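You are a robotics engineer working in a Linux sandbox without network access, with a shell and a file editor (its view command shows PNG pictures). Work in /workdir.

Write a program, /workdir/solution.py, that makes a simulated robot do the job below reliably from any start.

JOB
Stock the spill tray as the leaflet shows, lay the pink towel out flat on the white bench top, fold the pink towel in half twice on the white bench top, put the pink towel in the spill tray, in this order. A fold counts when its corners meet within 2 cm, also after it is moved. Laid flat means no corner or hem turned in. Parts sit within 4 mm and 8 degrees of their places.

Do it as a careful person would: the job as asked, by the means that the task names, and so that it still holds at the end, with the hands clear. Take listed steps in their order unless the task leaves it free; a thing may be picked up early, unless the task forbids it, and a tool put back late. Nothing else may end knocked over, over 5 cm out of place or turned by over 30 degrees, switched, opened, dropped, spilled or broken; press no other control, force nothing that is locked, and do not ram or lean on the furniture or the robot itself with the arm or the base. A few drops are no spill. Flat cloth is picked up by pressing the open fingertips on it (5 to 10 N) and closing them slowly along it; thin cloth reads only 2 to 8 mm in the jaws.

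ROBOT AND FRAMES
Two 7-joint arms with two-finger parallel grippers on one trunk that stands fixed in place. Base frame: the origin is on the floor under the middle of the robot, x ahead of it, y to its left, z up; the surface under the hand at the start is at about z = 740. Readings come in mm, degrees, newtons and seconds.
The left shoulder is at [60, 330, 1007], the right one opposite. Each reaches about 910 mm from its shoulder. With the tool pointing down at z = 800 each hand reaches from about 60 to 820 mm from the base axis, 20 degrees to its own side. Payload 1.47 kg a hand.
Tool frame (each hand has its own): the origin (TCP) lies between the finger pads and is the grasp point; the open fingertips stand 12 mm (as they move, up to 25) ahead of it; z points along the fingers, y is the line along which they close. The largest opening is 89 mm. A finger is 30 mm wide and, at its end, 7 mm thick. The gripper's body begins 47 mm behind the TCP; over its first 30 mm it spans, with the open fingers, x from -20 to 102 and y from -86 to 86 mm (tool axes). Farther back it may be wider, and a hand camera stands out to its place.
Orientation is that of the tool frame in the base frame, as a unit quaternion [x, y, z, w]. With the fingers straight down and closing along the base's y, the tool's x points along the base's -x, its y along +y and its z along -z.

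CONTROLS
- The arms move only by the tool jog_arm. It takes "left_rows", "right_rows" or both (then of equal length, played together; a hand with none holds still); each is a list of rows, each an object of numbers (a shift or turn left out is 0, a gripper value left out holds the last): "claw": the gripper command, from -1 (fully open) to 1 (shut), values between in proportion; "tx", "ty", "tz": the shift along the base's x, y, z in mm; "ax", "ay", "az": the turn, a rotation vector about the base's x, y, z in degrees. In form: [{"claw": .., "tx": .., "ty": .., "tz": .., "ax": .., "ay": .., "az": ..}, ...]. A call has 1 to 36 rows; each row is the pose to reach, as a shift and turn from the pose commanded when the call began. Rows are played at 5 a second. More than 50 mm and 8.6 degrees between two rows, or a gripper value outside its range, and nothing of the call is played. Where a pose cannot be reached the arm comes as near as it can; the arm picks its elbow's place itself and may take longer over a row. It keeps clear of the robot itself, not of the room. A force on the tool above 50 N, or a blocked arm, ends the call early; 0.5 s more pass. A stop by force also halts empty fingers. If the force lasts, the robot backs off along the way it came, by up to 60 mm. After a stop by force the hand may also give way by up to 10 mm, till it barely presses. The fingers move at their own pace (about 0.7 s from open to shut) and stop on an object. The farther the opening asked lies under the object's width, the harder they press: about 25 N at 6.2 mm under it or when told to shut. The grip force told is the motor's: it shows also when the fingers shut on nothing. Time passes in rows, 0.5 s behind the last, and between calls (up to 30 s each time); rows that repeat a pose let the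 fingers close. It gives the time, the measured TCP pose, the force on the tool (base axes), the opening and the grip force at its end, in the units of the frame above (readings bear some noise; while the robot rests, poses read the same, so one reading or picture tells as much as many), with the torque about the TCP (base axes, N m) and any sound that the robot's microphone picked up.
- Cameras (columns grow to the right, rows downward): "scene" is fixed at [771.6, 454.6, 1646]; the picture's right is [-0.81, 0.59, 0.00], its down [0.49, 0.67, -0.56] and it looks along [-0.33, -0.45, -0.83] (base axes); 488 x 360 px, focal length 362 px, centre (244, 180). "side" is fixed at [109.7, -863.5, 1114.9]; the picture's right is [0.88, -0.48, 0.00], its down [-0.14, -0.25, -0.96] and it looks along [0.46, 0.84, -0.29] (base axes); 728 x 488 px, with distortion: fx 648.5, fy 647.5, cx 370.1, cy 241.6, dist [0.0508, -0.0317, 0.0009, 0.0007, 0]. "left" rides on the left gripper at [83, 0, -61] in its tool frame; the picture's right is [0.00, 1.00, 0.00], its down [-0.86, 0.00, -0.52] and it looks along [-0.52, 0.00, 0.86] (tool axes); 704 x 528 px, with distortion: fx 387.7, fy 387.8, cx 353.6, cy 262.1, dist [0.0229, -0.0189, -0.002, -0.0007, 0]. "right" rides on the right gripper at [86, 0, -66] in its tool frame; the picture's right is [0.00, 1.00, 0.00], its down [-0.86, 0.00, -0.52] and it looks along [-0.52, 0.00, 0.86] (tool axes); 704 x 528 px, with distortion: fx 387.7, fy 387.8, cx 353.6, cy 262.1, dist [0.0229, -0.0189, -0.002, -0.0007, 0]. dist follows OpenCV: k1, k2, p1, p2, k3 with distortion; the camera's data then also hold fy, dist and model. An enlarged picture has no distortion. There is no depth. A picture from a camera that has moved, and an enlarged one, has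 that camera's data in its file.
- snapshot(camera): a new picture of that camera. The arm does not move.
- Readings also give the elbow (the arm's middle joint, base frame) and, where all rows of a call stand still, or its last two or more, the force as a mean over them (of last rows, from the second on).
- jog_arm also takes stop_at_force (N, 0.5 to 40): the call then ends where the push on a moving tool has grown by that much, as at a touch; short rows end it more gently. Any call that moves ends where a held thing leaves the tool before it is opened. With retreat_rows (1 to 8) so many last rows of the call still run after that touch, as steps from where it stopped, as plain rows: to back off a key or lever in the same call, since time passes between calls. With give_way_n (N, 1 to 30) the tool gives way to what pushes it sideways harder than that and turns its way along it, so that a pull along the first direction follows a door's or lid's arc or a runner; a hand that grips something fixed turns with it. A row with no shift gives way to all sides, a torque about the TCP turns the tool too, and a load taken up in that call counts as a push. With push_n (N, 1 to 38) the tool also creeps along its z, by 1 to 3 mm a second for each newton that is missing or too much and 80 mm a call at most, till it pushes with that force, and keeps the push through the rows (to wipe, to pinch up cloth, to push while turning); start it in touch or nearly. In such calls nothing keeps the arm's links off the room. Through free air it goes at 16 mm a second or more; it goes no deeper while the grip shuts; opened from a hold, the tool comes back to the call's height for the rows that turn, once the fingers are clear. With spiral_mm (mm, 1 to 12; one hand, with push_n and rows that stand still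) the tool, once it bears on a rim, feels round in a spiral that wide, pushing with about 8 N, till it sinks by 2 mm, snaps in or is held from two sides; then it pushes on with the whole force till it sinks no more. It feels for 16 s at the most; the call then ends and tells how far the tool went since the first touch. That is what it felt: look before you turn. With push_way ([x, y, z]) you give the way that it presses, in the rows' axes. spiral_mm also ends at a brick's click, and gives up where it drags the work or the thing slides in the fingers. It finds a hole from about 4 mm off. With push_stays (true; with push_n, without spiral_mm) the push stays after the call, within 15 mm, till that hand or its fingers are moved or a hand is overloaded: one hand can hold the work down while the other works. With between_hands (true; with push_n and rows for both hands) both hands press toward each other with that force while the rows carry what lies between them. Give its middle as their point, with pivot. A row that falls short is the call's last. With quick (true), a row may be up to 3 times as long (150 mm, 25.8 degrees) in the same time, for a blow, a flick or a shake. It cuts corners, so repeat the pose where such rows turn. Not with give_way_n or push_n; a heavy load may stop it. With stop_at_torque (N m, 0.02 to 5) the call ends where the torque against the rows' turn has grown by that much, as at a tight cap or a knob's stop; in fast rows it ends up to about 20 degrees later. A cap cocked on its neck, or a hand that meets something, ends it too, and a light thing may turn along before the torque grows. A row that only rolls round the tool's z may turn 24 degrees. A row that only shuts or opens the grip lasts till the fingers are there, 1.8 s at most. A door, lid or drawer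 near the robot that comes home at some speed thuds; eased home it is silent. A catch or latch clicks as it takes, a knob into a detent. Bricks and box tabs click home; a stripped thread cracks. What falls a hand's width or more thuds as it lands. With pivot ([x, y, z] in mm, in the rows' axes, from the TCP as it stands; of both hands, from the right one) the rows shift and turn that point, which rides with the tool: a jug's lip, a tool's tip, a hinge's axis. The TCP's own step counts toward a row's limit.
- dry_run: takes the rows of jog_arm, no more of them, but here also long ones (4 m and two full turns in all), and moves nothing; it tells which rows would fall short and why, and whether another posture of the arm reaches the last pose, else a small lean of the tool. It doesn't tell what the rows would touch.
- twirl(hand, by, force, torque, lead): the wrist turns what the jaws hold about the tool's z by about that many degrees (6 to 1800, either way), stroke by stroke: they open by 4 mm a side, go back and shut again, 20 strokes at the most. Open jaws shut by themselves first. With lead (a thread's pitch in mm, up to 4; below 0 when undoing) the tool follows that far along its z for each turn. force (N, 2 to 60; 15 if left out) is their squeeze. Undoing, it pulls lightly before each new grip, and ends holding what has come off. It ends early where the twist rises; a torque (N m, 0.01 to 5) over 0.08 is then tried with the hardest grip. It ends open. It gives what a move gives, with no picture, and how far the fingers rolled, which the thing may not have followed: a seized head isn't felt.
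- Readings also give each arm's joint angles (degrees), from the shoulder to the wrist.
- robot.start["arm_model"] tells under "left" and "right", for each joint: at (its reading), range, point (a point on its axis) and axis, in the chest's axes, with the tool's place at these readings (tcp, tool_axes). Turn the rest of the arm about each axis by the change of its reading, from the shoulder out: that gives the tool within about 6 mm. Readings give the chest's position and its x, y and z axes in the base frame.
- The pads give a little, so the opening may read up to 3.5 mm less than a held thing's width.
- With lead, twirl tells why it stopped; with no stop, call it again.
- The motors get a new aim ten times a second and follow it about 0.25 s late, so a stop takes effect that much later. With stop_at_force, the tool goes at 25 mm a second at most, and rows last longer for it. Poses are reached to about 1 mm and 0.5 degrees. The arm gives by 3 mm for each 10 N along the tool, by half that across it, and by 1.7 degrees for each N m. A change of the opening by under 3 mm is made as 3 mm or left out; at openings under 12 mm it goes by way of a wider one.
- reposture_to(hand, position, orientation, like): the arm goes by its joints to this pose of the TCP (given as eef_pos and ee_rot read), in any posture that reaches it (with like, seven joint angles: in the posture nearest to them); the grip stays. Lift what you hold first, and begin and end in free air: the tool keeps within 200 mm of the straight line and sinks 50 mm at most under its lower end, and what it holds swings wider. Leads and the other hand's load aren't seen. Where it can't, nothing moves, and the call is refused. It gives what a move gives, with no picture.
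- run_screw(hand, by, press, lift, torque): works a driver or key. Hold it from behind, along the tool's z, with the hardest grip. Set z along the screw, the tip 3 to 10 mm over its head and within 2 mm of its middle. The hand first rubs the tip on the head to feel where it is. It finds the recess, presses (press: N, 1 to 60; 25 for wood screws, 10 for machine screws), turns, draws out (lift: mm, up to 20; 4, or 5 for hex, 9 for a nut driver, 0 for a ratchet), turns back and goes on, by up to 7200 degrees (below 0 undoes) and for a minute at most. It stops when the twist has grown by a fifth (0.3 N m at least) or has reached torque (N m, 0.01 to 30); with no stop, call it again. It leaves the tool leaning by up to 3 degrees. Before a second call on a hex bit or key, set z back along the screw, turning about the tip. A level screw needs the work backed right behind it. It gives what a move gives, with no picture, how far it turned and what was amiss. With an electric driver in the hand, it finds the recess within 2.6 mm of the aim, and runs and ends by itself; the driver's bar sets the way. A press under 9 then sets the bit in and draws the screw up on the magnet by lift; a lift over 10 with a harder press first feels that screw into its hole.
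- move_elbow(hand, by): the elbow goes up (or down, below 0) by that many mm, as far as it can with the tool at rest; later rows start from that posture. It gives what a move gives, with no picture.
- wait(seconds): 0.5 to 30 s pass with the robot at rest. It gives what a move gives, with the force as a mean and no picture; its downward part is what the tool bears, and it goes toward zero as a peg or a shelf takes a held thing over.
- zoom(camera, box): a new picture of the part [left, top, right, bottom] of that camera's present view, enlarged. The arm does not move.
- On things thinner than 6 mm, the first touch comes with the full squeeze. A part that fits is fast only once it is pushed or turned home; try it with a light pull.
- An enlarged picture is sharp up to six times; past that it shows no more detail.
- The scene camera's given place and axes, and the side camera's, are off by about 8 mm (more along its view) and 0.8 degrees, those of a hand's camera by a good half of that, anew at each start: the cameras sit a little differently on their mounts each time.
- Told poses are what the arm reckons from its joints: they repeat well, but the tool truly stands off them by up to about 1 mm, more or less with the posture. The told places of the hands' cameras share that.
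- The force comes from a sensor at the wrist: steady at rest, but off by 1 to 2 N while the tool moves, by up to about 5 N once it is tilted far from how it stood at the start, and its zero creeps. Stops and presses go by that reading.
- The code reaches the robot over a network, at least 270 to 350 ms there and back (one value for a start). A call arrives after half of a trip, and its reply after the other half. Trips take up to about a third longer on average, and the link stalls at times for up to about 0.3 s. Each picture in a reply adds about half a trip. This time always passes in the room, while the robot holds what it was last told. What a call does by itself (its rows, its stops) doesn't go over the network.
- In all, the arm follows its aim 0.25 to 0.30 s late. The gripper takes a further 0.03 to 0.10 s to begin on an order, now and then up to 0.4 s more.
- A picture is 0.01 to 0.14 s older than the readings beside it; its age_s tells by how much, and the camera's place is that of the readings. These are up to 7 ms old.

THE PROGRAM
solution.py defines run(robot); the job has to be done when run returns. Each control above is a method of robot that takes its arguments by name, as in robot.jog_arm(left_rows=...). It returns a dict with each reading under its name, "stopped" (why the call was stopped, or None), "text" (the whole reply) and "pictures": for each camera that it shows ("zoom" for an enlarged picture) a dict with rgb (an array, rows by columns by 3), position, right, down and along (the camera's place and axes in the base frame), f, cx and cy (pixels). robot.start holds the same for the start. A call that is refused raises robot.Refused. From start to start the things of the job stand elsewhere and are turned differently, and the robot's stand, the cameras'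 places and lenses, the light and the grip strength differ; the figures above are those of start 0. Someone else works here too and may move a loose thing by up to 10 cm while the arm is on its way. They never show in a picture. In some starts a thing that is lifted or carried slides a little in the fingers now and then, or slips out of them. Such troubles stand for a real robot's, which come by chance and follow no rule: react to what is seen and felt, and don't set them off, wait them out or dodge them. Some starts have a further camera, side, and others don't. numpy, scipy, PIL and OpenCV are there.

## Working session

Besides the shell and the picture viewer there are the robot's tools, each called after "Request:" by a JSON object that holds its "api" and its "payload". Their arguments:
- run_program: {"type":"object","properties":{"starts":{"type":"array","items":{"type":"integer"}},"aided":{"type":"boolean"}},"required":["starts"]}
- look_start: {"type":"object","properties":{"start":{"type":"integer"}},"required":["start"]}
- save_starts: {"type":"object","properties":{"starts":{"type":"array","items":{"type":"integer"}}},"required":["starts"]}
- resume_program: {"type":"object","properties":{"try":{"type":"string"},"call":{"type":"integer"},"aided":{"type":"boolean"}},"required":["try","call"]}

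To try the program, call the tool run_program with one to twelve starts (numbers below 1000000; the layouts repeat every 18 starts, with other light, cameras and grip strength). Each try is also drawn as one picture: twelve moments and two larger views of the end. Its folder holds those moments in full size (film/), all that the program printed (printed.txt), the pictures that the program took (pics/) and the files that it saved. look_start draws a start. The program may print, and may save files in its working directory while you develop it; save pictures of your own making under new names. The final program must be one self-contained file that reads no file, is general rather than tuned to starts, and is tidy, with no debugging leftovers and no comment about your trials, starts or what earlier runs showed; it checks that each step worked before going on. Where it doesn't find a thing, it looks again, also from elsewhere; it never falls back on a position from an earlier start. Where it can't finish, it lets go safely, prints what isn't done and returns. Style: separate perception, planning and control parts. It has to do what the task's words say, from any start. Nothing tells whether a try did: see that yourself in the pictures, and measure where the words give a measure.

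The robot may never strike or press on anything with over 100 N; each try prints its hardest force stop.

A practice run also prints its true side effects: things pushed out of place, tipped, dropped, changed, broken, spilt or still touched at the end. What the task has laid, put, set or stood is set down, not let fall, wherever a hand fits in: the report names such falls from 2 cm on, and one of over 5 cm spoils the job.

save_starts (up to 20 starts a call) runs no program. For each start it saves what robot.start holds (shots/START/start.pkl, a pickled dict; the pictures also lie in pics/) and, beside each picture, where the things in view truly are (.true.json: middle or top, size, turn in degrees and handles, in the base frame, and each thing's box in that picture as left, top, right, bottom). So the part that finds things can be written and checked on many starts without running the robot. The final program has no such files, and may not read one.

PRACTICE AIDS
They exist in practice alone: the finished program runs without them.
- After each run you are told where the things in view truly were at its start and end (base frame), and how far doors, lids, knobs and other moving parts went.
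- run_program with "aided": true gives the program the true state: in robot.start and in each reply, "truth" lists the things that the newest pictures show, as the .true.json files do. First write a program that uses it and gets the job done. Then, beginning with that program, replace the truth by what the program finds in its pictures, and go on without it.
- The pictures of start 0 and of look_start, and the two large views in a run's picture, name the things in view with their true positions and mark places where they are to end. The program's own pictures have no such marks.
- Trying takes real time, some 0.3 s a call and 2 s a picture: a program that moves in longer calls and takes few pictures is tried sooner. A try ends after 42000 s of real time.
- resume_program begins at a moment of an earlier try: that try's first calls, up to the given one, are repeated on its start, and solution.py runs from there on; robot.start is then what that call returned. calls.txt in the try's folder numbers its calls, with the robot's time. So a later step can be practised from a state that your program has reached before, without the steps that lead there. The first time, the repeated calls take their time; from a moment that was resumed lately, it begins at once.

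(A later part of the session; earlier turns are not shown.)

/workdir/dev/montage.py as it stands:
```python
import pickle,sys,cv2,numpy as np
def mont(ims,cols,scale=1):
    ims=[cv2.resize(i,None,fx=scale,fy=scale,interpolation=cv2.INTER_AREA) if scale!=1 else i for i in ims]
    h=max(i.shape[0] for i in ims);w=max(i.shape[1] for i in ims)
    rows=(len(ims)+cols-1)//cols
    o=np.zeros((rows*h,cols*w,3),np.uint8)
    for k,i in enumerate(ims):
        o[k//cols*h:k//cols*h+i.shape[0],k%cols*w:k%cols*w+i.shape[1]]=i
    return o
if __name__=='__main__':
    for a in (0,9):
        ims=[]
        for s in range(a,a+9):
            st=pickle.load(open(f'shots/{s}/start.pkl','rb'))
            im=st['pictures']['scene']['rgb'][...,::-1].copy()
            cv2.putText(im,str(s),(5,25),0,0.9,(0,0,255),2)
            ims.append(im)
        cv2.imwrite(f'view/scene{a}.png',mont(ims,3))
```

```bash
cd /workdir && cat src/h_plan.py src/e_cloth.py
```

```text
# ======================================================================================
# Planning: what is where, reach and clearance
# ======================================================================================

SHOULDER = {hand: np.array([60.0, 330.0 * SIDE[hand], 1007.0]) for hand in HANDS}
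ARM_SPAN = (150.0, 634.0)
WRIST_BEHIND_TCP, WRIST_OFFSET = 247.0, 76.0
CAMERA_IN_TOOL = np.array([85.0, 0.0, -63.0])
HIGH_Z = 1100.0
ROOM_TO_SLIDE = 30.0


@dataclass
class World:
    """What is known of the things on the bench."""
    tray: Place = None
    leaflet: Place = None
    front_x: float = None
    towel: np.ndarray = None
    loose: dict = field(default_factory=dict)
    stocked: list = field(default_factory=list)

    @property
    def well(self):
        return self.tray.to_base(rectangle(WELL_SIZE, WELL_CENTRE))

    def pocket(self, item):
        """The item's pose when it is seated."""
        return Frame(self.tray.to_base([item.pocket_x, POCKET_Y, TRAY_FLOOR]), turn3(self.tray.yaw * UP))

    def stocked_solids(self):
        return [self.pocket(item).to_base(item_solid(item)) for item in self.stocked]

    def solids(self, but=(), towel=True, tray=True):
        found = [frame.to_base(item_solid(item)) for item, frame in self.loose.items() if item not in but]
        found += self.stocked_solids() + [self.leaflet.to_base(leaflet_solid())]
        if tray:
            found += tray_parts(self.tray)
        if towel and self.towel is not None:
            found.append(prism(self.towel, BENCH_Z, BENCH_Z + 60))
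        return found

    def levels_at(self, xy):
        """The heights at which a thing about here could rest; none if it is off the bench or out of reach."""
        if (xy[0] < self.front_x - 25 or min(norm(xy - SHOULDER[hand][:2]) for hand in HANDS) > 880
                or outside_by(rectangle(LEAFLET_FOOT), self.leaflet.to_local(xy))[0] < -15):
            return []
        on_tray = self.tray.to_local(xy)
        if outside_by(rectangle(TRAY_SIZE), on_tray)[0] < 0:
            return [TRAY_FLOOR] + [TRAY_TOP] * int(on_tray[1] > 35)
        if self.towel is not None and outside_by(self.towel, xy)[0] < -15:
            return [BENCH_Z, BENCH_Z + 20, BENCH_Z + 40]
        return [BENCH_Z]


class Obstacles:
    def __init__(self, solids):
        self.faces = [np.unique(ConvexHull(solid).equations.round(4), axis=0) for solid in solids]

    def gap(self, points):
        """The least distance from these points to any obstacle, or a little less."""
        points = np.reshape(points, (-1, 3))
        return min((float((points @ f[:, :3].T + f[:, 3]).max(1).min()) for f in self.faces), default=np.inf)


class Relief:
    """How high a point has to be, over each spot of the bench, to keep a margin from all that stands there."""

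    def __init__(self, solids, margin=18.0):
        self.grid = LevelMap((-200, -1100), (1300, 1100), margin / 3)
        self.tops = np.full(self.grid.points.shape[:2], BENCH_Z + margin)
        disc = cv2.getStructuringElement(cv2.MORPH_ELLIPSE, (7, 7))
        for solid in solids:
            near = cv2.dilate(self.grid.fill(hull_of(solid[:, :2])).astype(np.uint8), disc) > 0
            faces = ConvexHull(solid).equations
            faces = faces[faces[:, 2] > 0.1]
            tops = ((margin - faces[:, 3] - self.grid.points[near] @ faces[:, :2].T) / faces[:, 2]).min(1)
            self.tops[near] = np.maximum(self.tops[near], tops)

    def lift(self, points):
        """How far these points have to rise, all together, to be clear."""
        cells = np.clip(np.round(self.grid.to_cells(points)).astype(int), 0, np.array(self.tops.shape[::-1]) - 1)
        return float((self.tops[cells[..., 1], cells[..., 0]] - points[..., 2]).max())


def block(xs, ys, zs, spacing=15.0):
    axes = [np.linspace(low, high, int(np.ceil(abs(high - low) / spacing)) + 1) for low, high in (xs, ys, zs)]
    return np.stack(np.meshgrid(*axes), -1).reshape(-1, 3)


def hand_points(opening):
    """Points that fill a hand, in its tool frame."""
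    half = opening / 2
    parts = [block((-20, 20), (-half - 42, half + 42), (-77, -47)), block((60, 104), (-24, 24), (-85, -47)),
             block((-65, 65), (-65, 65), (-300, -90), 33.0)]
    for side in (-1, 1):
        parts.append(block((-15, 15), (side * half, side * (half + 11)), (-20, fingertip_lead(opening))))
        parts.append(block((-15, 15), (side * half, side * (half + 26)), (-47, -25)))
    return np.vstack(parts)


def in_reach(hand, pose):
    fingers = pose.axes[:, 2]
    to_shoulder = SHOULDER[hand] - (pose.pos - WRIST_BEHIND_TCP * fingers)
    along = to_shoulder @ fingers
    span = np.hypot(along, norm(to_shoulder - along * fingers) - WRIST_OFFSET)
    return ARM_SPAN[0] < span < ARM_SPAN[1]


def middle_yaw(hand, xy):
    """The yaw at which the wrist has the most play."""
    return bearing(np.asarray(xy)[:2] - SHOULDER[hand][:2]) + SIDE[hand] * 172.0


def wound(hand, xy, yaw):
    """This yaw as the wrist would count it at that place."""
    return middle_yaw(hand, xy) + wrap(yaw - middle_yaw(hand, xy))


def can_take(hand, pose):
    return in_reach(hand, pose) and abs(pose.yaw - middle_yaw(hand, pose.pos)) < 152.0


def route(hand, start, goal, world, opening, load=None, but=()):
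    """Waypoints from one pose to another: up, across at the lowest clear height, and down.

    A load is kept high enough to slide in the fingers, over the bench, and round tall things if that is not far.
    """
    relief = Relief(world.solids(but))
    shares = np.linspace(0, 1, 41)
    turned = [start.toward(goal, share).axes for share in shares]
    offsets = np.array([hand_points(opening) @ axes.T for axes in turned])
    if load is not None:
        offsets = np.hstack([offsets, [load @ axes.T - ROOM_TO_SLIDE * UP for axes in turned]])
    way = (goal.pos - start.pos)[:2]
    best = (np.inf, None)
    for aside in (0,) if load is None else (0, 50, -50, 100, -100, 160, -160, 220, -220):
        via = start.toward(goal, 0.5).shifted(aside * across(unit(way)))
        track = np.array([np.interp(shares, [0, 0.5, 1], [start.pos[k], via.pos[k], goal.pos[k]]) for k in (0, 1)]).T
        z = relief.lift(offsets + at_height(track, 0.0)[:, None])
        cost = 5 * z + np.hypot(norm(way), 2 * aside)
        if cost < best[0] and (aside == 0 or in_reach(hand, via.at_z(z)) and via.pos[0] > world.front_x + 50):
            best = (cost, [pose.at_z(max(z, pose.pos[2])) for pose in (start, via, goal)])
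    return [drawn_in(hand, pose) for pose in best[1]] + [goal]


def drawn_in(hand, pose):
    """The pose, moved level toward the shoulder until the arm reaches it."""
    way = unit((SHOULDER[hand] - pose.pos)[:2])
    for shift in np.arange(0.0, 400.0, 5.0):
        if in_reach(hand, pose.shifted(shift * way)):
            return pose.shifted(shift * way)
    return pose


def viewing(hand, point, height, yaw, aside=0.0, slant=17.0):
    """A pose whose camera is that high over the point and has it in the clear part of its picture."""
    forward = heading(yaw)
    eye = np.asarray(point)[:2] - height * np.tan(np.radians(slant)) * forward + aside * across(forward)
    pos = at_height(eye + CAMERA_IN_TOOL[0] * forward, point[2] + height + CAMERA_IN_TOOL[2])
    return drawn_in(hand, Pose(pos, wound(hand, pos, yaw)))


def aiming(hand, pos, point, twist=0.0, slant=17.0):
    """A pose at pos that leans toward a far point, to have it in the clear part of its picture."""
    way = np.asarray(point) - pos
    lean = max(np.degrees(np.arctan2(norm(way[:2]) + 60.0, 60.0 - way[2])) - slant, 0.0)
    return drawn_in(hand, Pose(np.array(pos, float), wound(hand, pos, bearing(way) + twist), lean * unit(way[:2])))


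# ======================================================================================
# Planning: moving the items
# ======================================================================================

LOOK_BACK = 115.0
LEANS = (0, 10, -10, 18, -18, 26, -26, 34, 42)


@dataclass(frozen=True)
class Grasp:
    """A hand's pose on an item; held is the item's pose in the tool frame."""
    hand: str
    pose: Pose
    width: float
    held: Frame
    cost: float = 0.0

    @property
    def opening(self):
        return min(self.width + 34.0, 89.0)

    def backed_off(self, distance):
        return self.pose.shifted(-distance * self.pose.axes[:, 2])

    def pose_for(self, frame, near_yaw):
        """The hand's pose that brings the held item to this pose."""
        axes = frame.axes @ self.held.axes.T
        return Pose.from_axes(frame.pos - axes @ self.held.pos, axes, near_yaw)


def upright_holds(item, frame, leans):
    """Place, yaw, lean, width and cost of each way to hold an upright item."""
    if item.is_round:
        sides = [(yaw, item.size[0]) for yaw in np.arange(0.0, 360.0, 15.0)]
    else:
        sides = [(frame.yaw + 90 * k, item.size[(k + 1) % 2]) for k in range(4)]
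    return [(frame.to_base((item.grip_height + abs(lean) / 4) * UP), yaw, lean, width, abs(lean) + 10 * (lean < 0))
            for (yaw, width), lean in itertools.product(sides, leans)]


def lying_holds(item, frame):
    """The same for a lying item: from its top end at a slant, to stand it up, or else from above, to turn it."""
    level = frame.to_base(item_solid(item))[:, 2].min()
    width = item.size[-1 if abs(frame.axes[2, 0]) > 0.7 else 0]
    ways = [(0.62, 0, -52, 0), (0.62, 0, -44, 10)]
    ways += [(share, turn, lean, 100 - lean / 3 + 50 * abs(share - 0.5))
             for share in (0.3, 0.5, 0.66) for turn in (0, 180) for lean in (0, -15, -30)]
    spots = [frame.to_base(way[0] * item.height * UP) for way in ways]
    return [(at_height(spot, max(spot[2], level + 30)), frame.yaw + turn, lean, width, cost)
            for spot, (_, turn, lean, cost) in zip(spots, ways)]


def grasps(world, hand, item, frame, for_pocket=False):
    """Ways for a hand to take an item, best first; for the pocket, only those from straight above that fit it."""
    hard = Obstacles(world.solids(but=[item], towel=False))
    soft = Obstacles(world.solids(but=[item]))
    if frame.is_upright:
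        holds = upright_holds(item, frame, (0,) if for_pocket else LEANS)
    else:
        holds = [] if for_pocket else lying_holds(item, frame)
    found = []
    for pos, yaw, lean, width, cost in holds:
        pose = Pose(pos, wound(hand, pos, yaw), lean * heading(yaw))
        grasp = Grasp(hand, pose, width, pose.relative(frame))
        if for_pocket and width != item.size[-1]:
            continue
        if not all(can_take(hand, p) for p in (pose, pose.shifted(60 * UP), grasp.backed_off(LOOK_BACK))):
            continue
        swept = np.array([grasp.backed_off(d).to_base(hand_points(grasp.opening)) for d in (0, 30, 70, LOOK_BACK)])
        gap = hard.gap(swept)
        if gap > 4:
            cost += 2 * max(25 - gap, 0) + max(10 - soft.gap(swept), 0) + abs(pose.yaw - middle_yaw(hand, pos)) / 40
            found.append(replace(grasp, cost=cost))
    return sorted(found, key=lambda grasp: grasp.cost)


def pocket_pose(world, item):
    """The right hand's pose with the item seated: fingers across the rack, camera where it has most room."""
    pos = world.pocket(item).to_base(item.grip_height * UP)
    obstacles = Obstacles(world.solids(but=[item], towel=False, tray=False))
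    options = []
    for turn in (180.0, 0.0):
        pose = Pose(pos, wound("right", pos, world.tray.yaw + turn))
        if can_take("right", pose):
            options.append((obstacles.gap(pose.to_base(hand_points(item.size[-1] + 16))), pose))
    if not options:
        raise Trouble(f"the pocket of the {item.name} is out of reach")
    return max(options, key=lambda option: min(option[0], 7.0))[1]


def relay_poses(world, item, grasp):
    """Poses that set the held item down free on the bench, within the right hand's reach, best first.

    It is set upright if the hand can lean that far, and else laid with its top toward that hand's shoulder.
    """
    axes = grasp.pose.carrying(grasp.held).axes
    righting = turn_onto(axes[:, 2], UP)
    can_stand = (righting @ grasp.pose.axes)[2, 2] < -0.62
    others = [hull_of(solid[:, :2]) for solid in world.solids(but=[item], tray=False) + [tray_solid(world.tray)]]
    spots = LevelMap((world.front_x + 70, -420), (720, 330), 20.0).points.reshape(-1, 2)
    room = np.min([outside_by(outline, spots) for outline in others], 0) - (item.radius if can_stand else 90)
    way = np.linalg.norm(spots - grasp.pose.pos[:2], axis=1)
    obstacles = Obstacles(world.solids(but=[item], towel=False))
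    points = hand_points(grasp.opening)
    for index in np.argsort(way / 12 - np.minimum(room, 75)):
        xy = spots[index]
        if room[index] < 15 or not in_reach("right", Pose(at_height(xy + 12 * unit(xy), 940.0), 0.0)):
            continue
        first = 0.0 if can_stand else bearing(SHOULDER["right"][:2] - xy) - bearing(axes[:, 2])
        for turn in first + np.array([0, -30, 30, -60, 60, -90, 90]):
            goal = resting(item, xy, turn3(turn * UP) @ (righting @ axes if can_stand else axes))
            pose = grasp.pose_for(goal, middle_yaw(grasp.hand, xy))
            if (can_take(grasp.hand, pose) and in_reach(grasp.hand, pose.shifted(100 * UP))
                    and pose.to_base(points)[:, 2].min() > BENCH_Z + 2
                    and obstacles.gap([pose.shifted(z * UP).to_base(points) for z in (0, 50, 100)]) > 12):
                yield pose
                break


# ======================================================================================
# Perception: the towel
# ======================================================================================

OUTLINE_STEP = 2.0
# Size and allowed misfit of the towel when flat, folded once and folded twice.
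TOWEL_SHAPES = (((TOWEL_LONG, TOWEL_SHORT), (17.0, 16.0, 24.0)),
                ((TOWEL_LONG + 3, TOWEL_SHORT / 2 + 3), (18.0, 14.0, 26.0)),
                ((TOWEL_LONG / 2 + 4, TOWEL_SHORT / 2 + 4), (22.0, 16.0, 26.0)))


@dataclass(frozen=True)
class Tip:
    """A spot where the towel's outline juts out; doubt grows as it looks less like one of its own corners."""
    xy: np.ndarray
    inward: np.ndarray
    doubt: float


@dataclass(frozen=True)
class Cloth:
    """The towel's outline from above, evenly spaced and anticlockwise; seen is False where it may go on unseen."""
    outline: np.ndarray
    seen: np.ndarray

    @property
    def is_whole(self):
        return self.seen.mean() > 0.985

    @property
    def middle(self):
        return middle_of(self.outline)

    @property
    def cover(self):
        return area_of(self.outline) / (TOWEL_LONG * TOWEL_SHORT)

    def tips(self):
        def angles(length):
            before, after = (np.roll(self.outline, int(side * length / OUTLINE_STEP), 0) - self.outline
                             for side in (1, -1))
            ways = [np.degrees(np.arctan2(leg[:, 1], leg[:, 0])) for leg in (before, after)]
            return (ways[0] - ways[1]) % 360, ways[1]

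        (near, _), (middle, onward), (far, _) = angles(10), angles(28), angles(70)
        peaks = (middle < 140) & (middle == ndimage.minimum_filter1d(middle, 25, mode="wrap")) & self.seen
        doubts = np.maximum(near - 100, 0) / 10 + np.abs(middle - 88) / 20 + np.abs(far - 88) / 30
        return [Tip(self.outline[k], heading(onward[k] + middle[k] / 2), float(doubts[k]))
                for k in np.flatnonzero(peaks)]

    def corners(self):
        """Its four outermost points, anticlockwise, the first two being the ends of a long side."""
        box = cv2.boxPoints(cv2.minAreaRect(self.outline.astype(np.float32)))
        along = unit(max(box[1] - box[0], box[2] - box[1], key=norm))
        return self.outline[np.argmax(self.outline @ (rectangle((2, 2)) @ [along, across(along)]).T, 0)]

    def misfit(self, size):
        """By how much it differs from a rectangle of this size: in its sides, its straightness and its diagonals."""
        corners = self.corners()
        sides = np.linalg.norm(np.roll(corners, -1, 0) - corners, axis=1)
        return (np.abs(sides - np.tile(size, 2)).max(), np.abs(outside_by(corners, self.outline)).max(),
                abs(norm(corners[0] - corners[2]) - norm(corners[1] - corners[3])))

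    def has_folds(self, count):
        """Whether it has the shape of the towel lying flat, or folded in half so many times."""
        size, slack = TOWEL_SHAPES[count]
        if count == 0 and (self.cover < 0.96 or sum(tip.doubt < 2.5 for tip in self.tips()) < 4):
            return False
        return bool(np.all(np.less(self.misfit(size), slack)))

    def side_facing(self, way):
        """The corners, beginning with the ends of the side that faces that way."""
        turns = [np.roll(self.corners(), -k, 0) for k in range(4)]
        return max(turns, key=lambda corners: unit(corners[0] + corners[1] - corners[2] - corners[3]) @ way)

    def edge_near(self, xy, outward):
        """The point of the outline that lies on the line through xy in that direction."""
        offsets = self.outline - xy
        near = (np.abs(offsets @ across(outward)) < 12) & (np.abs(offsets @ outward) < 45)
        return xy + outward * (np.median(offsets[near] @ outward) if near.any() else 0.0)

    def shift_from(self, earlier, around):
        """How far the outline around a spot lies from an earlier one; None if it is not the same there."""
        points = self.outline[self.seen & (np.linalg.norm(self.outline - around, axis=1) < 110)]
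        if len(points) < 25:
            return None
        shifts = LevelMap((-16, -16), (17, 17), 1.0).points.reshape(-1, 2)
        misses = np.minimum(cKDTree(earlier.outline).query(points[None] - shifts[:, None])[0], 10).mean(1)
        best = np.argmin(misses + 0.02 * np.linalg.norm(shifts, axis=1))
        return shifts[best] if misses[best] < 5.5 and norm(shifts[best]) < 14 else None


def towel_mask(view):
    mask = cv2.morphologyEx(tint_mask(view, PINK).astype(np.uint8), cv2.MORPH_OPEN, np.ones((2, 2)))
    return cv2.morphologyEx(mask, cv2.MORPH_CLOSE, np.ones((3, 3)))


def spot_cloth(view, thickness=TOWEL_LAYER, level=BENCH_Z):
    """The towel in a picture, or None. Its outline is the foot of its near edges and the top of its far ones."""
    contours = cv2.findContours(towel_mask(view), cv2.RETR_EXTERNAL, cv2.CHAIN_APPROX_NONE)[0]
    if not contours:
        return None
    pixels = max(contours, key=cv2.contourArea)[:, 0].astype(float)
    feet, tops = (view.on_level(pixels, level + z)[:, :2] for z in (TOWEL_LAYER / 2, thickness - TOWEL_LAYER / 2))
    if not 50 ** 2 < area_of(feet) < 1000 ** 2:
        return None
    onward = ndimage.gaussian_filter1d(feet, 4, axis=0, order=1, mode="wrap")
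    points = np.where(((across(onward.T).T * (feet - view.position[:2])).sum(1) < 0)[:, None], tops, feet)
    points = ndimage.gaussian_filter1d(points, 1, axis=0, mode="wrap")
    lengths = np.cumsum(np.linalg.norm(points - np.roll(points, 1, 0), axis=1))
    x, y, seen = (np.interp(np.arange(0, lengths[-1], OUTLINE_STEP), lengths, values, period=lengths[-1])
                  for values in (*points.T, clear_pixels(view, pixels, 2)))
    return Cloth(np.stack([x, y], 1), seen > 0.99)
```

```bash
cd /workdir && cat src/m_control.py src/p_bench.py
```

```text
# ======================================================================================
# Control
# ======================================================================================

FULL_OPENING = 89.0
ROWS_PER_SECOND = 5.0
ROWS_PER_CALL = 36
TURN_PER_ROW = 8.0
TURN_PER_CALL = 140.0
FELL_SHORT = "the arm fell short"


def claw_for(opening):
    return float(np.clip(1 - 2 * opening / FULL_OPENING, -1, 1))


class Rig:
    """The robot's arms, grippers and cameras, in terms of poses and views."""

    def __init__(self, robot):
        self.robot = robot
        self.reading = robot.start
        self.mounts = {hand: np.zeros(6) for hand in HANDS}
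        self.whites = {}

    def call(self, control, **arguments):
        reply = getattr(self.robot, control)(**arguments)
        if "left_eef_pos" in reply:
            self.reading = reply
        return reply

    def pose(self, hand):
        pos = np.array(self.reading[f"{hand}_eef_pos"], float)
        axes = Rotation.from_quat(self.reading[f"{hand}_ee_rot"]).as_matrix()
        forearm = bearing(pos - self.reading[f"{hand}_elbow"])
        wound = forearm + SIDE[hand] * (self.reading[f"{hand}_joint angles"][6] + 180.0)
        return Pose.from_axes(pos, axes, wound)

    def opening(self, hand):
        return self.reading[f"{hand}_opening"]

    def force(self, hand):
        return np.array(self.reading.get(f"{hand}_mean force", self.reading[f"{hand}_ft_force"]), float)

    def look(self, camera):
        picture = self.call("snapshot", camera=camera)["pictures"][camera]
        white = self.whites.setdefault(camera, white_of(picture["rgb"]))
        if camera in HANDS:
            return View(picture, white, self.mounts[camera], self.pose(camera), self.opening(camera))
        return View(picture, white)

    @staticmethod
    def row(start, pose, opening=None):
        turn = np.degrees(Rotation.from_matrix(pose.axes @ start.axes.T).as_rotvec())
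        row = dict(zip(("tx", "ty", "tz", "ax", "ay", "az"), map(float, np.append(pose.pos - start.pos, turn))))
        if opening is not None:
            row["claw"] = claw_for(opening)
        return row

    def follow(self, paths, speed=220.0, openings=None, **options):
        """Take one or both hands through their waypoints, in step. Returns why it stopped early, or None."""
        openings = openings or {}
        last = {hand: self.pose(hand) for hand in paths}
        steps = []
        for waypoints in zip(*paths.values()):
            goal = dict(zip(paths, waypoints))
            count = max(rows_between(last[hand], goal[hand], speed) for hand in paths)
            steps += [{h: last[h].toward(goal[h], (k + 1) / count) for h in paths} for k in range(count)]
            last = goal
        while steps:
            start = {hand: self.pose(hand) for hand in paths}
            count = 1
            while count < min(len(steps), ROWS_PER_CALL) and all(
                    turn_between(start[h], steps[count][h]) < TURN_PER_CALL for h in paths):
                count += 1
            rows = {f"{h}_rows": [self.row(start[h], step[h], openings.get(h)) for step in steps[:count]]
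                    for h in paths}
            stopped = self.call("jog_arm", **rows, **options)["stopped"]
            if stopped:
                return stopped
            if not all(self.is_at(hand, steps[count - 1][hand], 12.0) for hand in paths):
                return FELL_SHORT
            steps = steps[count:]
        return None

    def move(self, hand, *waypoints, opening=None, **options):
        return self.follow({hand: waypoints}, openings={hand: opening}, **options)

    def settle(self, hand, pose, tolerance=0.4):
        """Go the last little way to a pose."""
        for _ in range(2):
            if norm(self.pose(hand).pos - pose.pos) > tolerance:
                self.move(hand, pose, pose)

    def is_at(self, hand, pose, tolerance=6.0):
        now = self.pose(hand)
        return norm(now.pos - pose.pos) < tolerance and turn_between(now, pose) < 4

    def grip(self, openings):
        self.call("jog_arm", **{f"{hand}_rows": [{"claw": claw_for(opening)}] * 2 for hand, opening in openings.items()})

    def open_slowly(self, hands, opening):
        self.call("jog_arm", **{f"{hand}_rows": [{"claw": claw_for(step)} for step in np.linspace(
            min(self.opening(hand) + 10, opening), opening, 5)] for hand in hands})

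    def press(self, hands, openings, push):
        """Keep these hands pushing along their fingers while they go through the openings."""
        self.call("jog_arm", push_n=push, **{f"{hand}_rows": [{"claw": claw_for(opening)} for opening in openings]
                                             for hand in hands})

    def reposture(self, hand, pose):
        """Go by the joints, into the posture with the elbow up and the forearm untwisted."""
        outward = bearing(pose.pos - SHOULDER[hand])
        like = [-SIDE[hand] * outward, -15.0, 0.0, 110.0, 0.0, 85.0, SIDE[hand] * (pose.yaw - outward) - 180.0]
        try:
            self.call("reposture_to", hand=hand, position=[float(v) for v in pose.pos], like=[float(v) for v in like],
                      orientation=[float(v) for v in Rotation.from_matrix(pose.axes).as_quat()])
        except self.robot.Refused:
            self.move(hand, pose)


def rows_between(first, second, speed):
    turns = Rotation.from_matrix([first.toward(second, share).axes for share in np.linspace(0, 1, 13)])
    fastest = 12 * np.degrees((turns[1:] * turns[:-1].inv()).magnitude().max())
    return int(np.ceil(max(norm(second.pos - first.pos) * ROWS_PER_SECOND / speed, fastest / TURN_PER_ROW, 1.0)))


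# ======================================================================================
# The job: getting about and looking round
# ======================================================================================

def parking(hand):
    return Pose(np.array([340.0, 480.0 * SIDE[hand], HIGH_Z]), 200.0 * SIDE[hand])


class Worker:
    """Joins the rig and what is known of the bench."""

    def __init__(self, robot):
        self.rig = Rig(robot)
        self.world = World()

    def go(self, hand, goal, opening=None, load=None, but=()):
        """Take a hand to a pose, clear of all that is known. Returns why it stopped early, or None."""
        self.park(OTHER[hand])
        if load is None and self.rig.pose(hand).pos[2] > HIGH_Z - 10:
            self.swing_over(hand, goal)
        for last_try in (False, True):
            waypoints = route(hand, self.rig.pose(hand), goal, self.world, max(opening or 0.0, self.rig.opening(hand)),
                              load, but)
            stopped = self.rig.move(hand, *waypoints, opening=opening, speed=220.0 if load is None else 110.0)
            if stopped != FELL_SHORT or last_try:
                return stopped
            self.swing_over(hand, goal)

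    def swing_over(self, hand, goal):
        """Come to high above a pose, in the arm's easiest posture."""
        self.rise(hand)
        self.rig.reposture(hand, drawn_in(hand, goal.at_z(max(HIGH_Z, goal.pos[2]))))

    def rise(self, hand):
        pose = self.rig.pose(hand)
        if pose.pos[2] < HIGH_Z - 10:
            self.rig.move(hand, drawn_in(hand, pose.at_z(min(pose.pos[2] + 100, HIGH_Z))),
                          drawn_in(hand, pose.at_z(HIGH_Z)))

    def park(self, hand):
        if not self.rig.is_at(hand, parking(hand)):
            self.rise(hand)
            self.rig.reposture(hand, parking(hand))

    def look_from_above(self, hand, pose):
        self.park(OTHER[hand])
        self.rise(hand)
        if self.rig.is_at(hand, parking(hand)) or self.rig.move(hand, pose, opening=FULL_OPENING):
            self.rig.reposture(hand, pose)
        if self.rig.opening(hand) < FULL_OPENING - 5:
            self.rig.grip({hand: FULL_OPENING})
        return self.rig.look(hand)

    def find_tray(self):
        """The tray's rough place, seen from above; the scene camera tells where to look first."""
        hint = self.world.tray or spot_tray(self.rig.look("scene"))
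        spots = ([hint.xy] if hint else []) + [np.array([480.0, y]) for y in (-300.0, -30.0, -560.0)]
        for _ in range(7):
            xy = spots.pop(0) if spots else np.array([480.0, -300.0])
            middle = at_height(xy, TRAY_TOP)
            view = self.look_from_above("right", viewing("right", middle, 430, middle_yaw("right", middle), slant=25))
            tray = spot_tray(view)
            if tray is not None and norm(tray.xy - xy) < 50:
                return fit_tray([view], tray, hiding=replace(self.world, tray=tray).stocked_solids())[0]
            if tray is not None:
                spots.insert(0, tray.xy)
        raise Trouble("the tray was not found")

    def calibrate_right(self):
        """See the tray from all round with the right hand, which gives its place and the camera's mount."""
        for _ in range(3):
            tray = self.find_tray()
            middle = at_height(tray.xy, TRAY_TOP)
            views = [self.look_from_above("right", viewing("right", middle, height,
                                                           middle_yaw("right", middle) + turn, aside, slant))
                     for turn, height, aside, slant in ((-125, 420, 110, 20), (-45, 350, -90, 18),
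                                                        (45, 430, -120, 24), (125, 350, 90, 18))]
            places = [place for place in (spot_tray(view, tray) for view in views) if place is not None]
            if len(places) < 3:
                continue
            rough = Place(np.median([p.xy for p in places], 0),
                          tray.yaw + np.median([wrap(p.yaw - tray.yaw) for p in places]))
            tray, mount, share = fit_tray(views, rough, free_mount=True)
            if share > 0.5:
                self.world.tray, self.rig.mounts["right"] = tray, mount
                return views
        raise Trouble("the tray could not be measured")

    def calibrate_left(self):
        """The left camera's mount, from the tray's known place."""
        middle = at_height(self.world.tray.xy, TRAY_TOP)
        views = [self.look_from_above("left", aiming("left", middle + shift, middle, twist, slant))
                 for shift, twist, slant in (([-30, 260, 330], 22, 20), ([-90, 170, 290], -22, 20))]
        rough = spot_tray(views[-1], self.world.tray)
        if rough is not None and norm(rough.xy - self.world.tray.xy) < 22:
            _, mount, share = fit_tray(views, self.world.tray, place_doubt=0.0, free_mount=True)
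            if share > 0.45:
                self.rig.mounts["left"] = mount
                return views
        return None

    def survey(self):
        """Calibrate the hand cameras and find everything on the bench."""
        for hand in HANDS:
            self.park(hand)
        for _ in range(3):
            views = self.calibrate_right()
            more = self.calibrate_left()
            if more:
                break
        else:
            raise Trouble("the left camera could not be calibrated")
        views += more + self.sweep("left") + [self.rig.look("scene")]
        self.world.leaflet = spot_leaflet(views, self.world.tray)
        self.world.front_x = spot_front_edge(views[:-1], self.world.tray)
        if self.world.leaflet is None or self.world.front_x is None:
            raise Trouble("the leaflet or the bench's edge was not found")
        self.note_things(views)

    def sweep(self, hand):
        """Pictures of a hand's half of the bench."""
        views = []
        for y in (170.0, 460.0):
            pos = np.array([540.0, SIDE[hand] * y, 1130.0])
            views.append(self.look_from_above(hand, drawn_in(hand, Pose(pos, SIDE[hand] * 270.0))))
        return views

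    def note_things(self, views, items=KIT, fallen=False):
        """Take the towel and these items to be where most of the pictures agree that they are."""
        world = self.world
        cloths = [cloth for cloth in map(spot_cloth, views) if cloth is not None and cloth.is_whole]
        if cloths:
            world.towel = hull_of(cloths[0].outline)
        for item in items:
            votes = [(score ** 3 * (1.0 if view.hand_pose else 0.5), index, frame) for index, view in enumerate(views)
                     for score, frame in spot_item(view, item, world.levels_at, fallen)[:3] if score > 0.55]
            support = [weight + sum({i: w for w, i, f in reversed(votes) if norm(f.pos - frame.pos) < 40}.values())
                       for weight, _, frame in votes]
            if votes:
                world.loose[item] = votes[int(np.argmax(support))][2]
```

```bash
cd /workdir && grep -v '^STATE' runs/043_start17/log.txt | cut -c1-230; grep STATE runs/031_start17/log.txt; cat dev/t18.py; sed -n 1,40p dev/t15.py; cat dev/show.py dev/tl.sh
```

```text
  [2 t847] observe f2 cover 0.24 mid [471  52] ang -2 sides [191 130 177 133] mis [15  5  3] dbt 4.7 | open 0.26 top 770 z[0, 20, 12, 6] d01,12,23,30,02,13 [4, 4, 3, 5, 8, 2] REL [[5, 2], [8, 2], [4, 0]]
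  [6] under 61.6 -0.7 top 775.0 corners [[-135, -65, 0], [-140, -68, 6], [-144, -68, 12], [-139, -66, 19]]
  [8] closed 10.0 4.0 top 772.0 corners [[-159, -65, 0], [-164, -69, 6], [-159, -67, 12], [-149, -65, 20]]
  [10] up 9.2 -1.0 top 970.0 corners [[4, -64, 20], [31, -68, 30], [-6, -67, 41], [-16, -67, 54]]
  [13] up 9.2 -1.1 top 970.0 corners [[-2, -64, 20], [22, -71, 30], [-13, -66, 42], [-26, -66, 55]]
  [15] (-170, 200, 0) 9.2 -0.5 top 972.0 corners [[-8, -65, 22], [15, -72, 31], [-18, -66, 44], [-30, -66, 57]]
  [17] (-150, 160, 0) 9.2 -0.7 top 932.0 corners [[24, -73, 0], [1, -67, 0], [-7, -68, 3], [-28, -65, 17]]
  [19] (-85, 138, 0) 9.2 -0.7 top 909.0 corners [[-36, -74, 0], [-57, -69, 0], [-62, -71, 4], [-60, -72, 11]]
  [21] (-20, 80, 0) 9.2 -0.8 top 851.0 corners [[-99, -73, 1], [-120, -69, 2], [-125, -71, 7], [-121, -73, 17]]
  [23] (25, 22, 0) 9.2 -0.1 top 794.0 corners [[-131, -77, 0], [-152, -72, 4], [-148, -74, 11], [-143, -77, 19]]
  [25] open 45.2 -0.27 top 787.0 corners [[-131, -77, 0], [-152, -72, 3], [-148, -75, 10], [-143, -77, 19]]
  [28] left 45.2 -0.2 top 772.0 corners [[-176, -76, 0], [-197, -71, 3], [-193, -74, 10], [-188, -76, 19]]
  [33 t902] observe f2 cover 0.25 mid [475  91] ang -1 sides [194 135 178 132] mis [14  7  9] dbt 3.2 | open 0.26 top 772 z[0, 19, 10, 3] d01,12,23,30,02,13 [12, 5, 5, 21, 17, 10] REL [[21, -6], [17, -3], [12, -1]]
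DONE 33 open 0.26 top 772 z[0, 19, 10, 3] d01,12,23,30,02,13 [12, 5, 5, 21, 17, 10]
REAL 190 {'jog_arm': 158, 'snapshot': 26, 'reposture_to': 4} 13 pics
STATE [[438.9, -262.8, -84.7], [728.0, -194.0, -96.0], 220.0, [[0.06, -0.15, 0.25, -2.9, 3.27, 1.56], [-0.04, 0.02, 0.38, 7.61, 3.69, -0.31]]]
exec(open('/workdir/dev/t15.py').read().split("if __name__=='__main__':\n  for run")[0])
for run in sorted(glob.glob('runs/027_start*'))+['runs/026_start%d'%k for k in (1,3,4,6,12)]:
    W=world_of(run); room=Room(W); out=[run[-7:],W.tray.xy.round(),round(W.tray.yaw)]
    t0=time.time()
    for s in (1,-1):
        m=np.array([min(W.front_x+190,490)+69*s,max(60,tray_solid(W.tray)[:,1].max()+115)])
        p=into_tray(room,rect_cloth(m,(190,140),90),np.array([s,0.]),np.array([0,-1.]))
        if p is None: out.append('NONE'); continue
        g=p[2][-1]; out.append('| lift %d lay %d turn %d aside %d'%(norm(p[1][-1].lean),norm(p[2][-5].lean),g.yaw-p[0].yaw,(W.tray.to_local(g.pos[:2])-WELL_CENTRE)[1]))
    print(*out,'%.1fs'%(time.time()-t0))
exec(open('/workdir/dev/t3.py').read().split("if __name__")[0])
import re,time
def world_of(run):
    st=eval(re.search(r'STATE (.*)',open(run+'/log.txt').read()).group(1))
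    return World(Place(np.array(st[0][:2]),st[0][2]),Place(np.array(st[1][:2]),st[1][2]),st[2],None,{},list(KIT))
def rect_cloth(m,size,yaw):
    o=along_outline(Place(np.array(m,float),yaw).to_base(rectangle(size)),2.0)[0]; return Cloth(o,np.ones(len(o),bool))
if __name__=='__main__':
  for run in sorted(glob.glob('runs/027_start*'))+['runs/026_start%d'%k for k in (1,3,4,6,12)]:
    d=pickle.load(open(f'{run}/data.pkl','rb')); e=d[-2]; v=dview(e,e['mount']); C=np.array(tdict(e['truth'])['pink towel']['own_corners'])
    W=world_of(run); c=spot_cloth(v); t0=time.time(); room=Room(W); h=choose_hold(room,c,[])
    wh=lambda p:'%d@%d'%(np.linalg.norm(C[:,:2]-p[:2],axis=1).argmin(),np.linalg.norm(C[:,:2]-p[:2],axis=1).min())
    out=[run[-7:],W.front_x,h and ([wh(p.pos) for p in h.pinches.values()],round(h.line.span),round(h.line.way),h.side),'%.1fs'%(time.time()-t0)]
    if h:
      for side in (1,-1):
        hh=replace(h,side=side,yaws={'left':180-45*side-(0 if side>0 else 0)-90*0+(0 if side>0 else -180),'right':45*side-360+(0 if side>0 else 180)}) if side!=h.side else h
        for span in (226,326):
            a,b=laying(room,hh,span); out.append((side,span,a[-1].way,round(norm((a[-1].middle-b[-1].middle)[:2])),b[-1].middle[:2].round().astype(int).tolist()))
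      m=b[-1].middle[:2]+hh.side*across(heading(b[-1].way))*125
      p1=first_fold(room,rect_cloth(m,(376,276),b[-1].way))
      out.append(p1 is not None)
      if p1:
          m=m+p1[1]*69; c2=rect_cloth(m,(376,140),b[-1].way); p2=second_fold(room,c2,p1[1]); out.append(p2 and list(p2[0]))
          if p2: out.append(into_tray(room,rect_cloth(m+94*p2[1],(190,140),b[-1].way),p2[1]) is not None)
    print(*out,'%.1fs'%(time.time()-t0))
"""show.py cols scale run:tag,tag ..."""
import sys;sys.path.insert(0,'/workdir/dev')
from montage import *
ims=[]
for a in sys.argv[3:]:
    run,tags=a.split(':'); d=pickle.load(open(f'/workdir/runs/{run}/data.pkl','rb')); es=[]
    for t in tags.split(','):
        if '-' in t: lo,hi=map(int,t.split('-')); es+=[x for x in d if lo<=int(x['tag'])<=hi]
        else: es+=[x for x in d if int(x['tag'])>=int(t)][:1]
    for e in es:
        im=e['pic']['rgb'][...,::-1].copy(); cv2.putText(im,f"{run[-7:]} {e['tag']} {e['cam']}",(5,25),0,0.8,(0,0,255),2); ims.append(im)
cv2.imwrite('/workdir/view/a.png',mont(ims,int(sys.argv[1]),float(sys.argv[2])))
#!/bin/bash
# tl.sh run : the towel part of a log
sed -n '/^STATE/,$p' /workdir/runs/$1/log.txt | grep -v -E "^STATE|^TOWEL|the force on the tool changed|^    |Traceback|recover *$" | sed 's/array//g; s/np.float64//g; s/  */ /g; s/d01,12,23,30,02,13/d/; s/observe //; s/\.\]/]/g; s/\. / /g' | cut -c1-${W:-200}
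```

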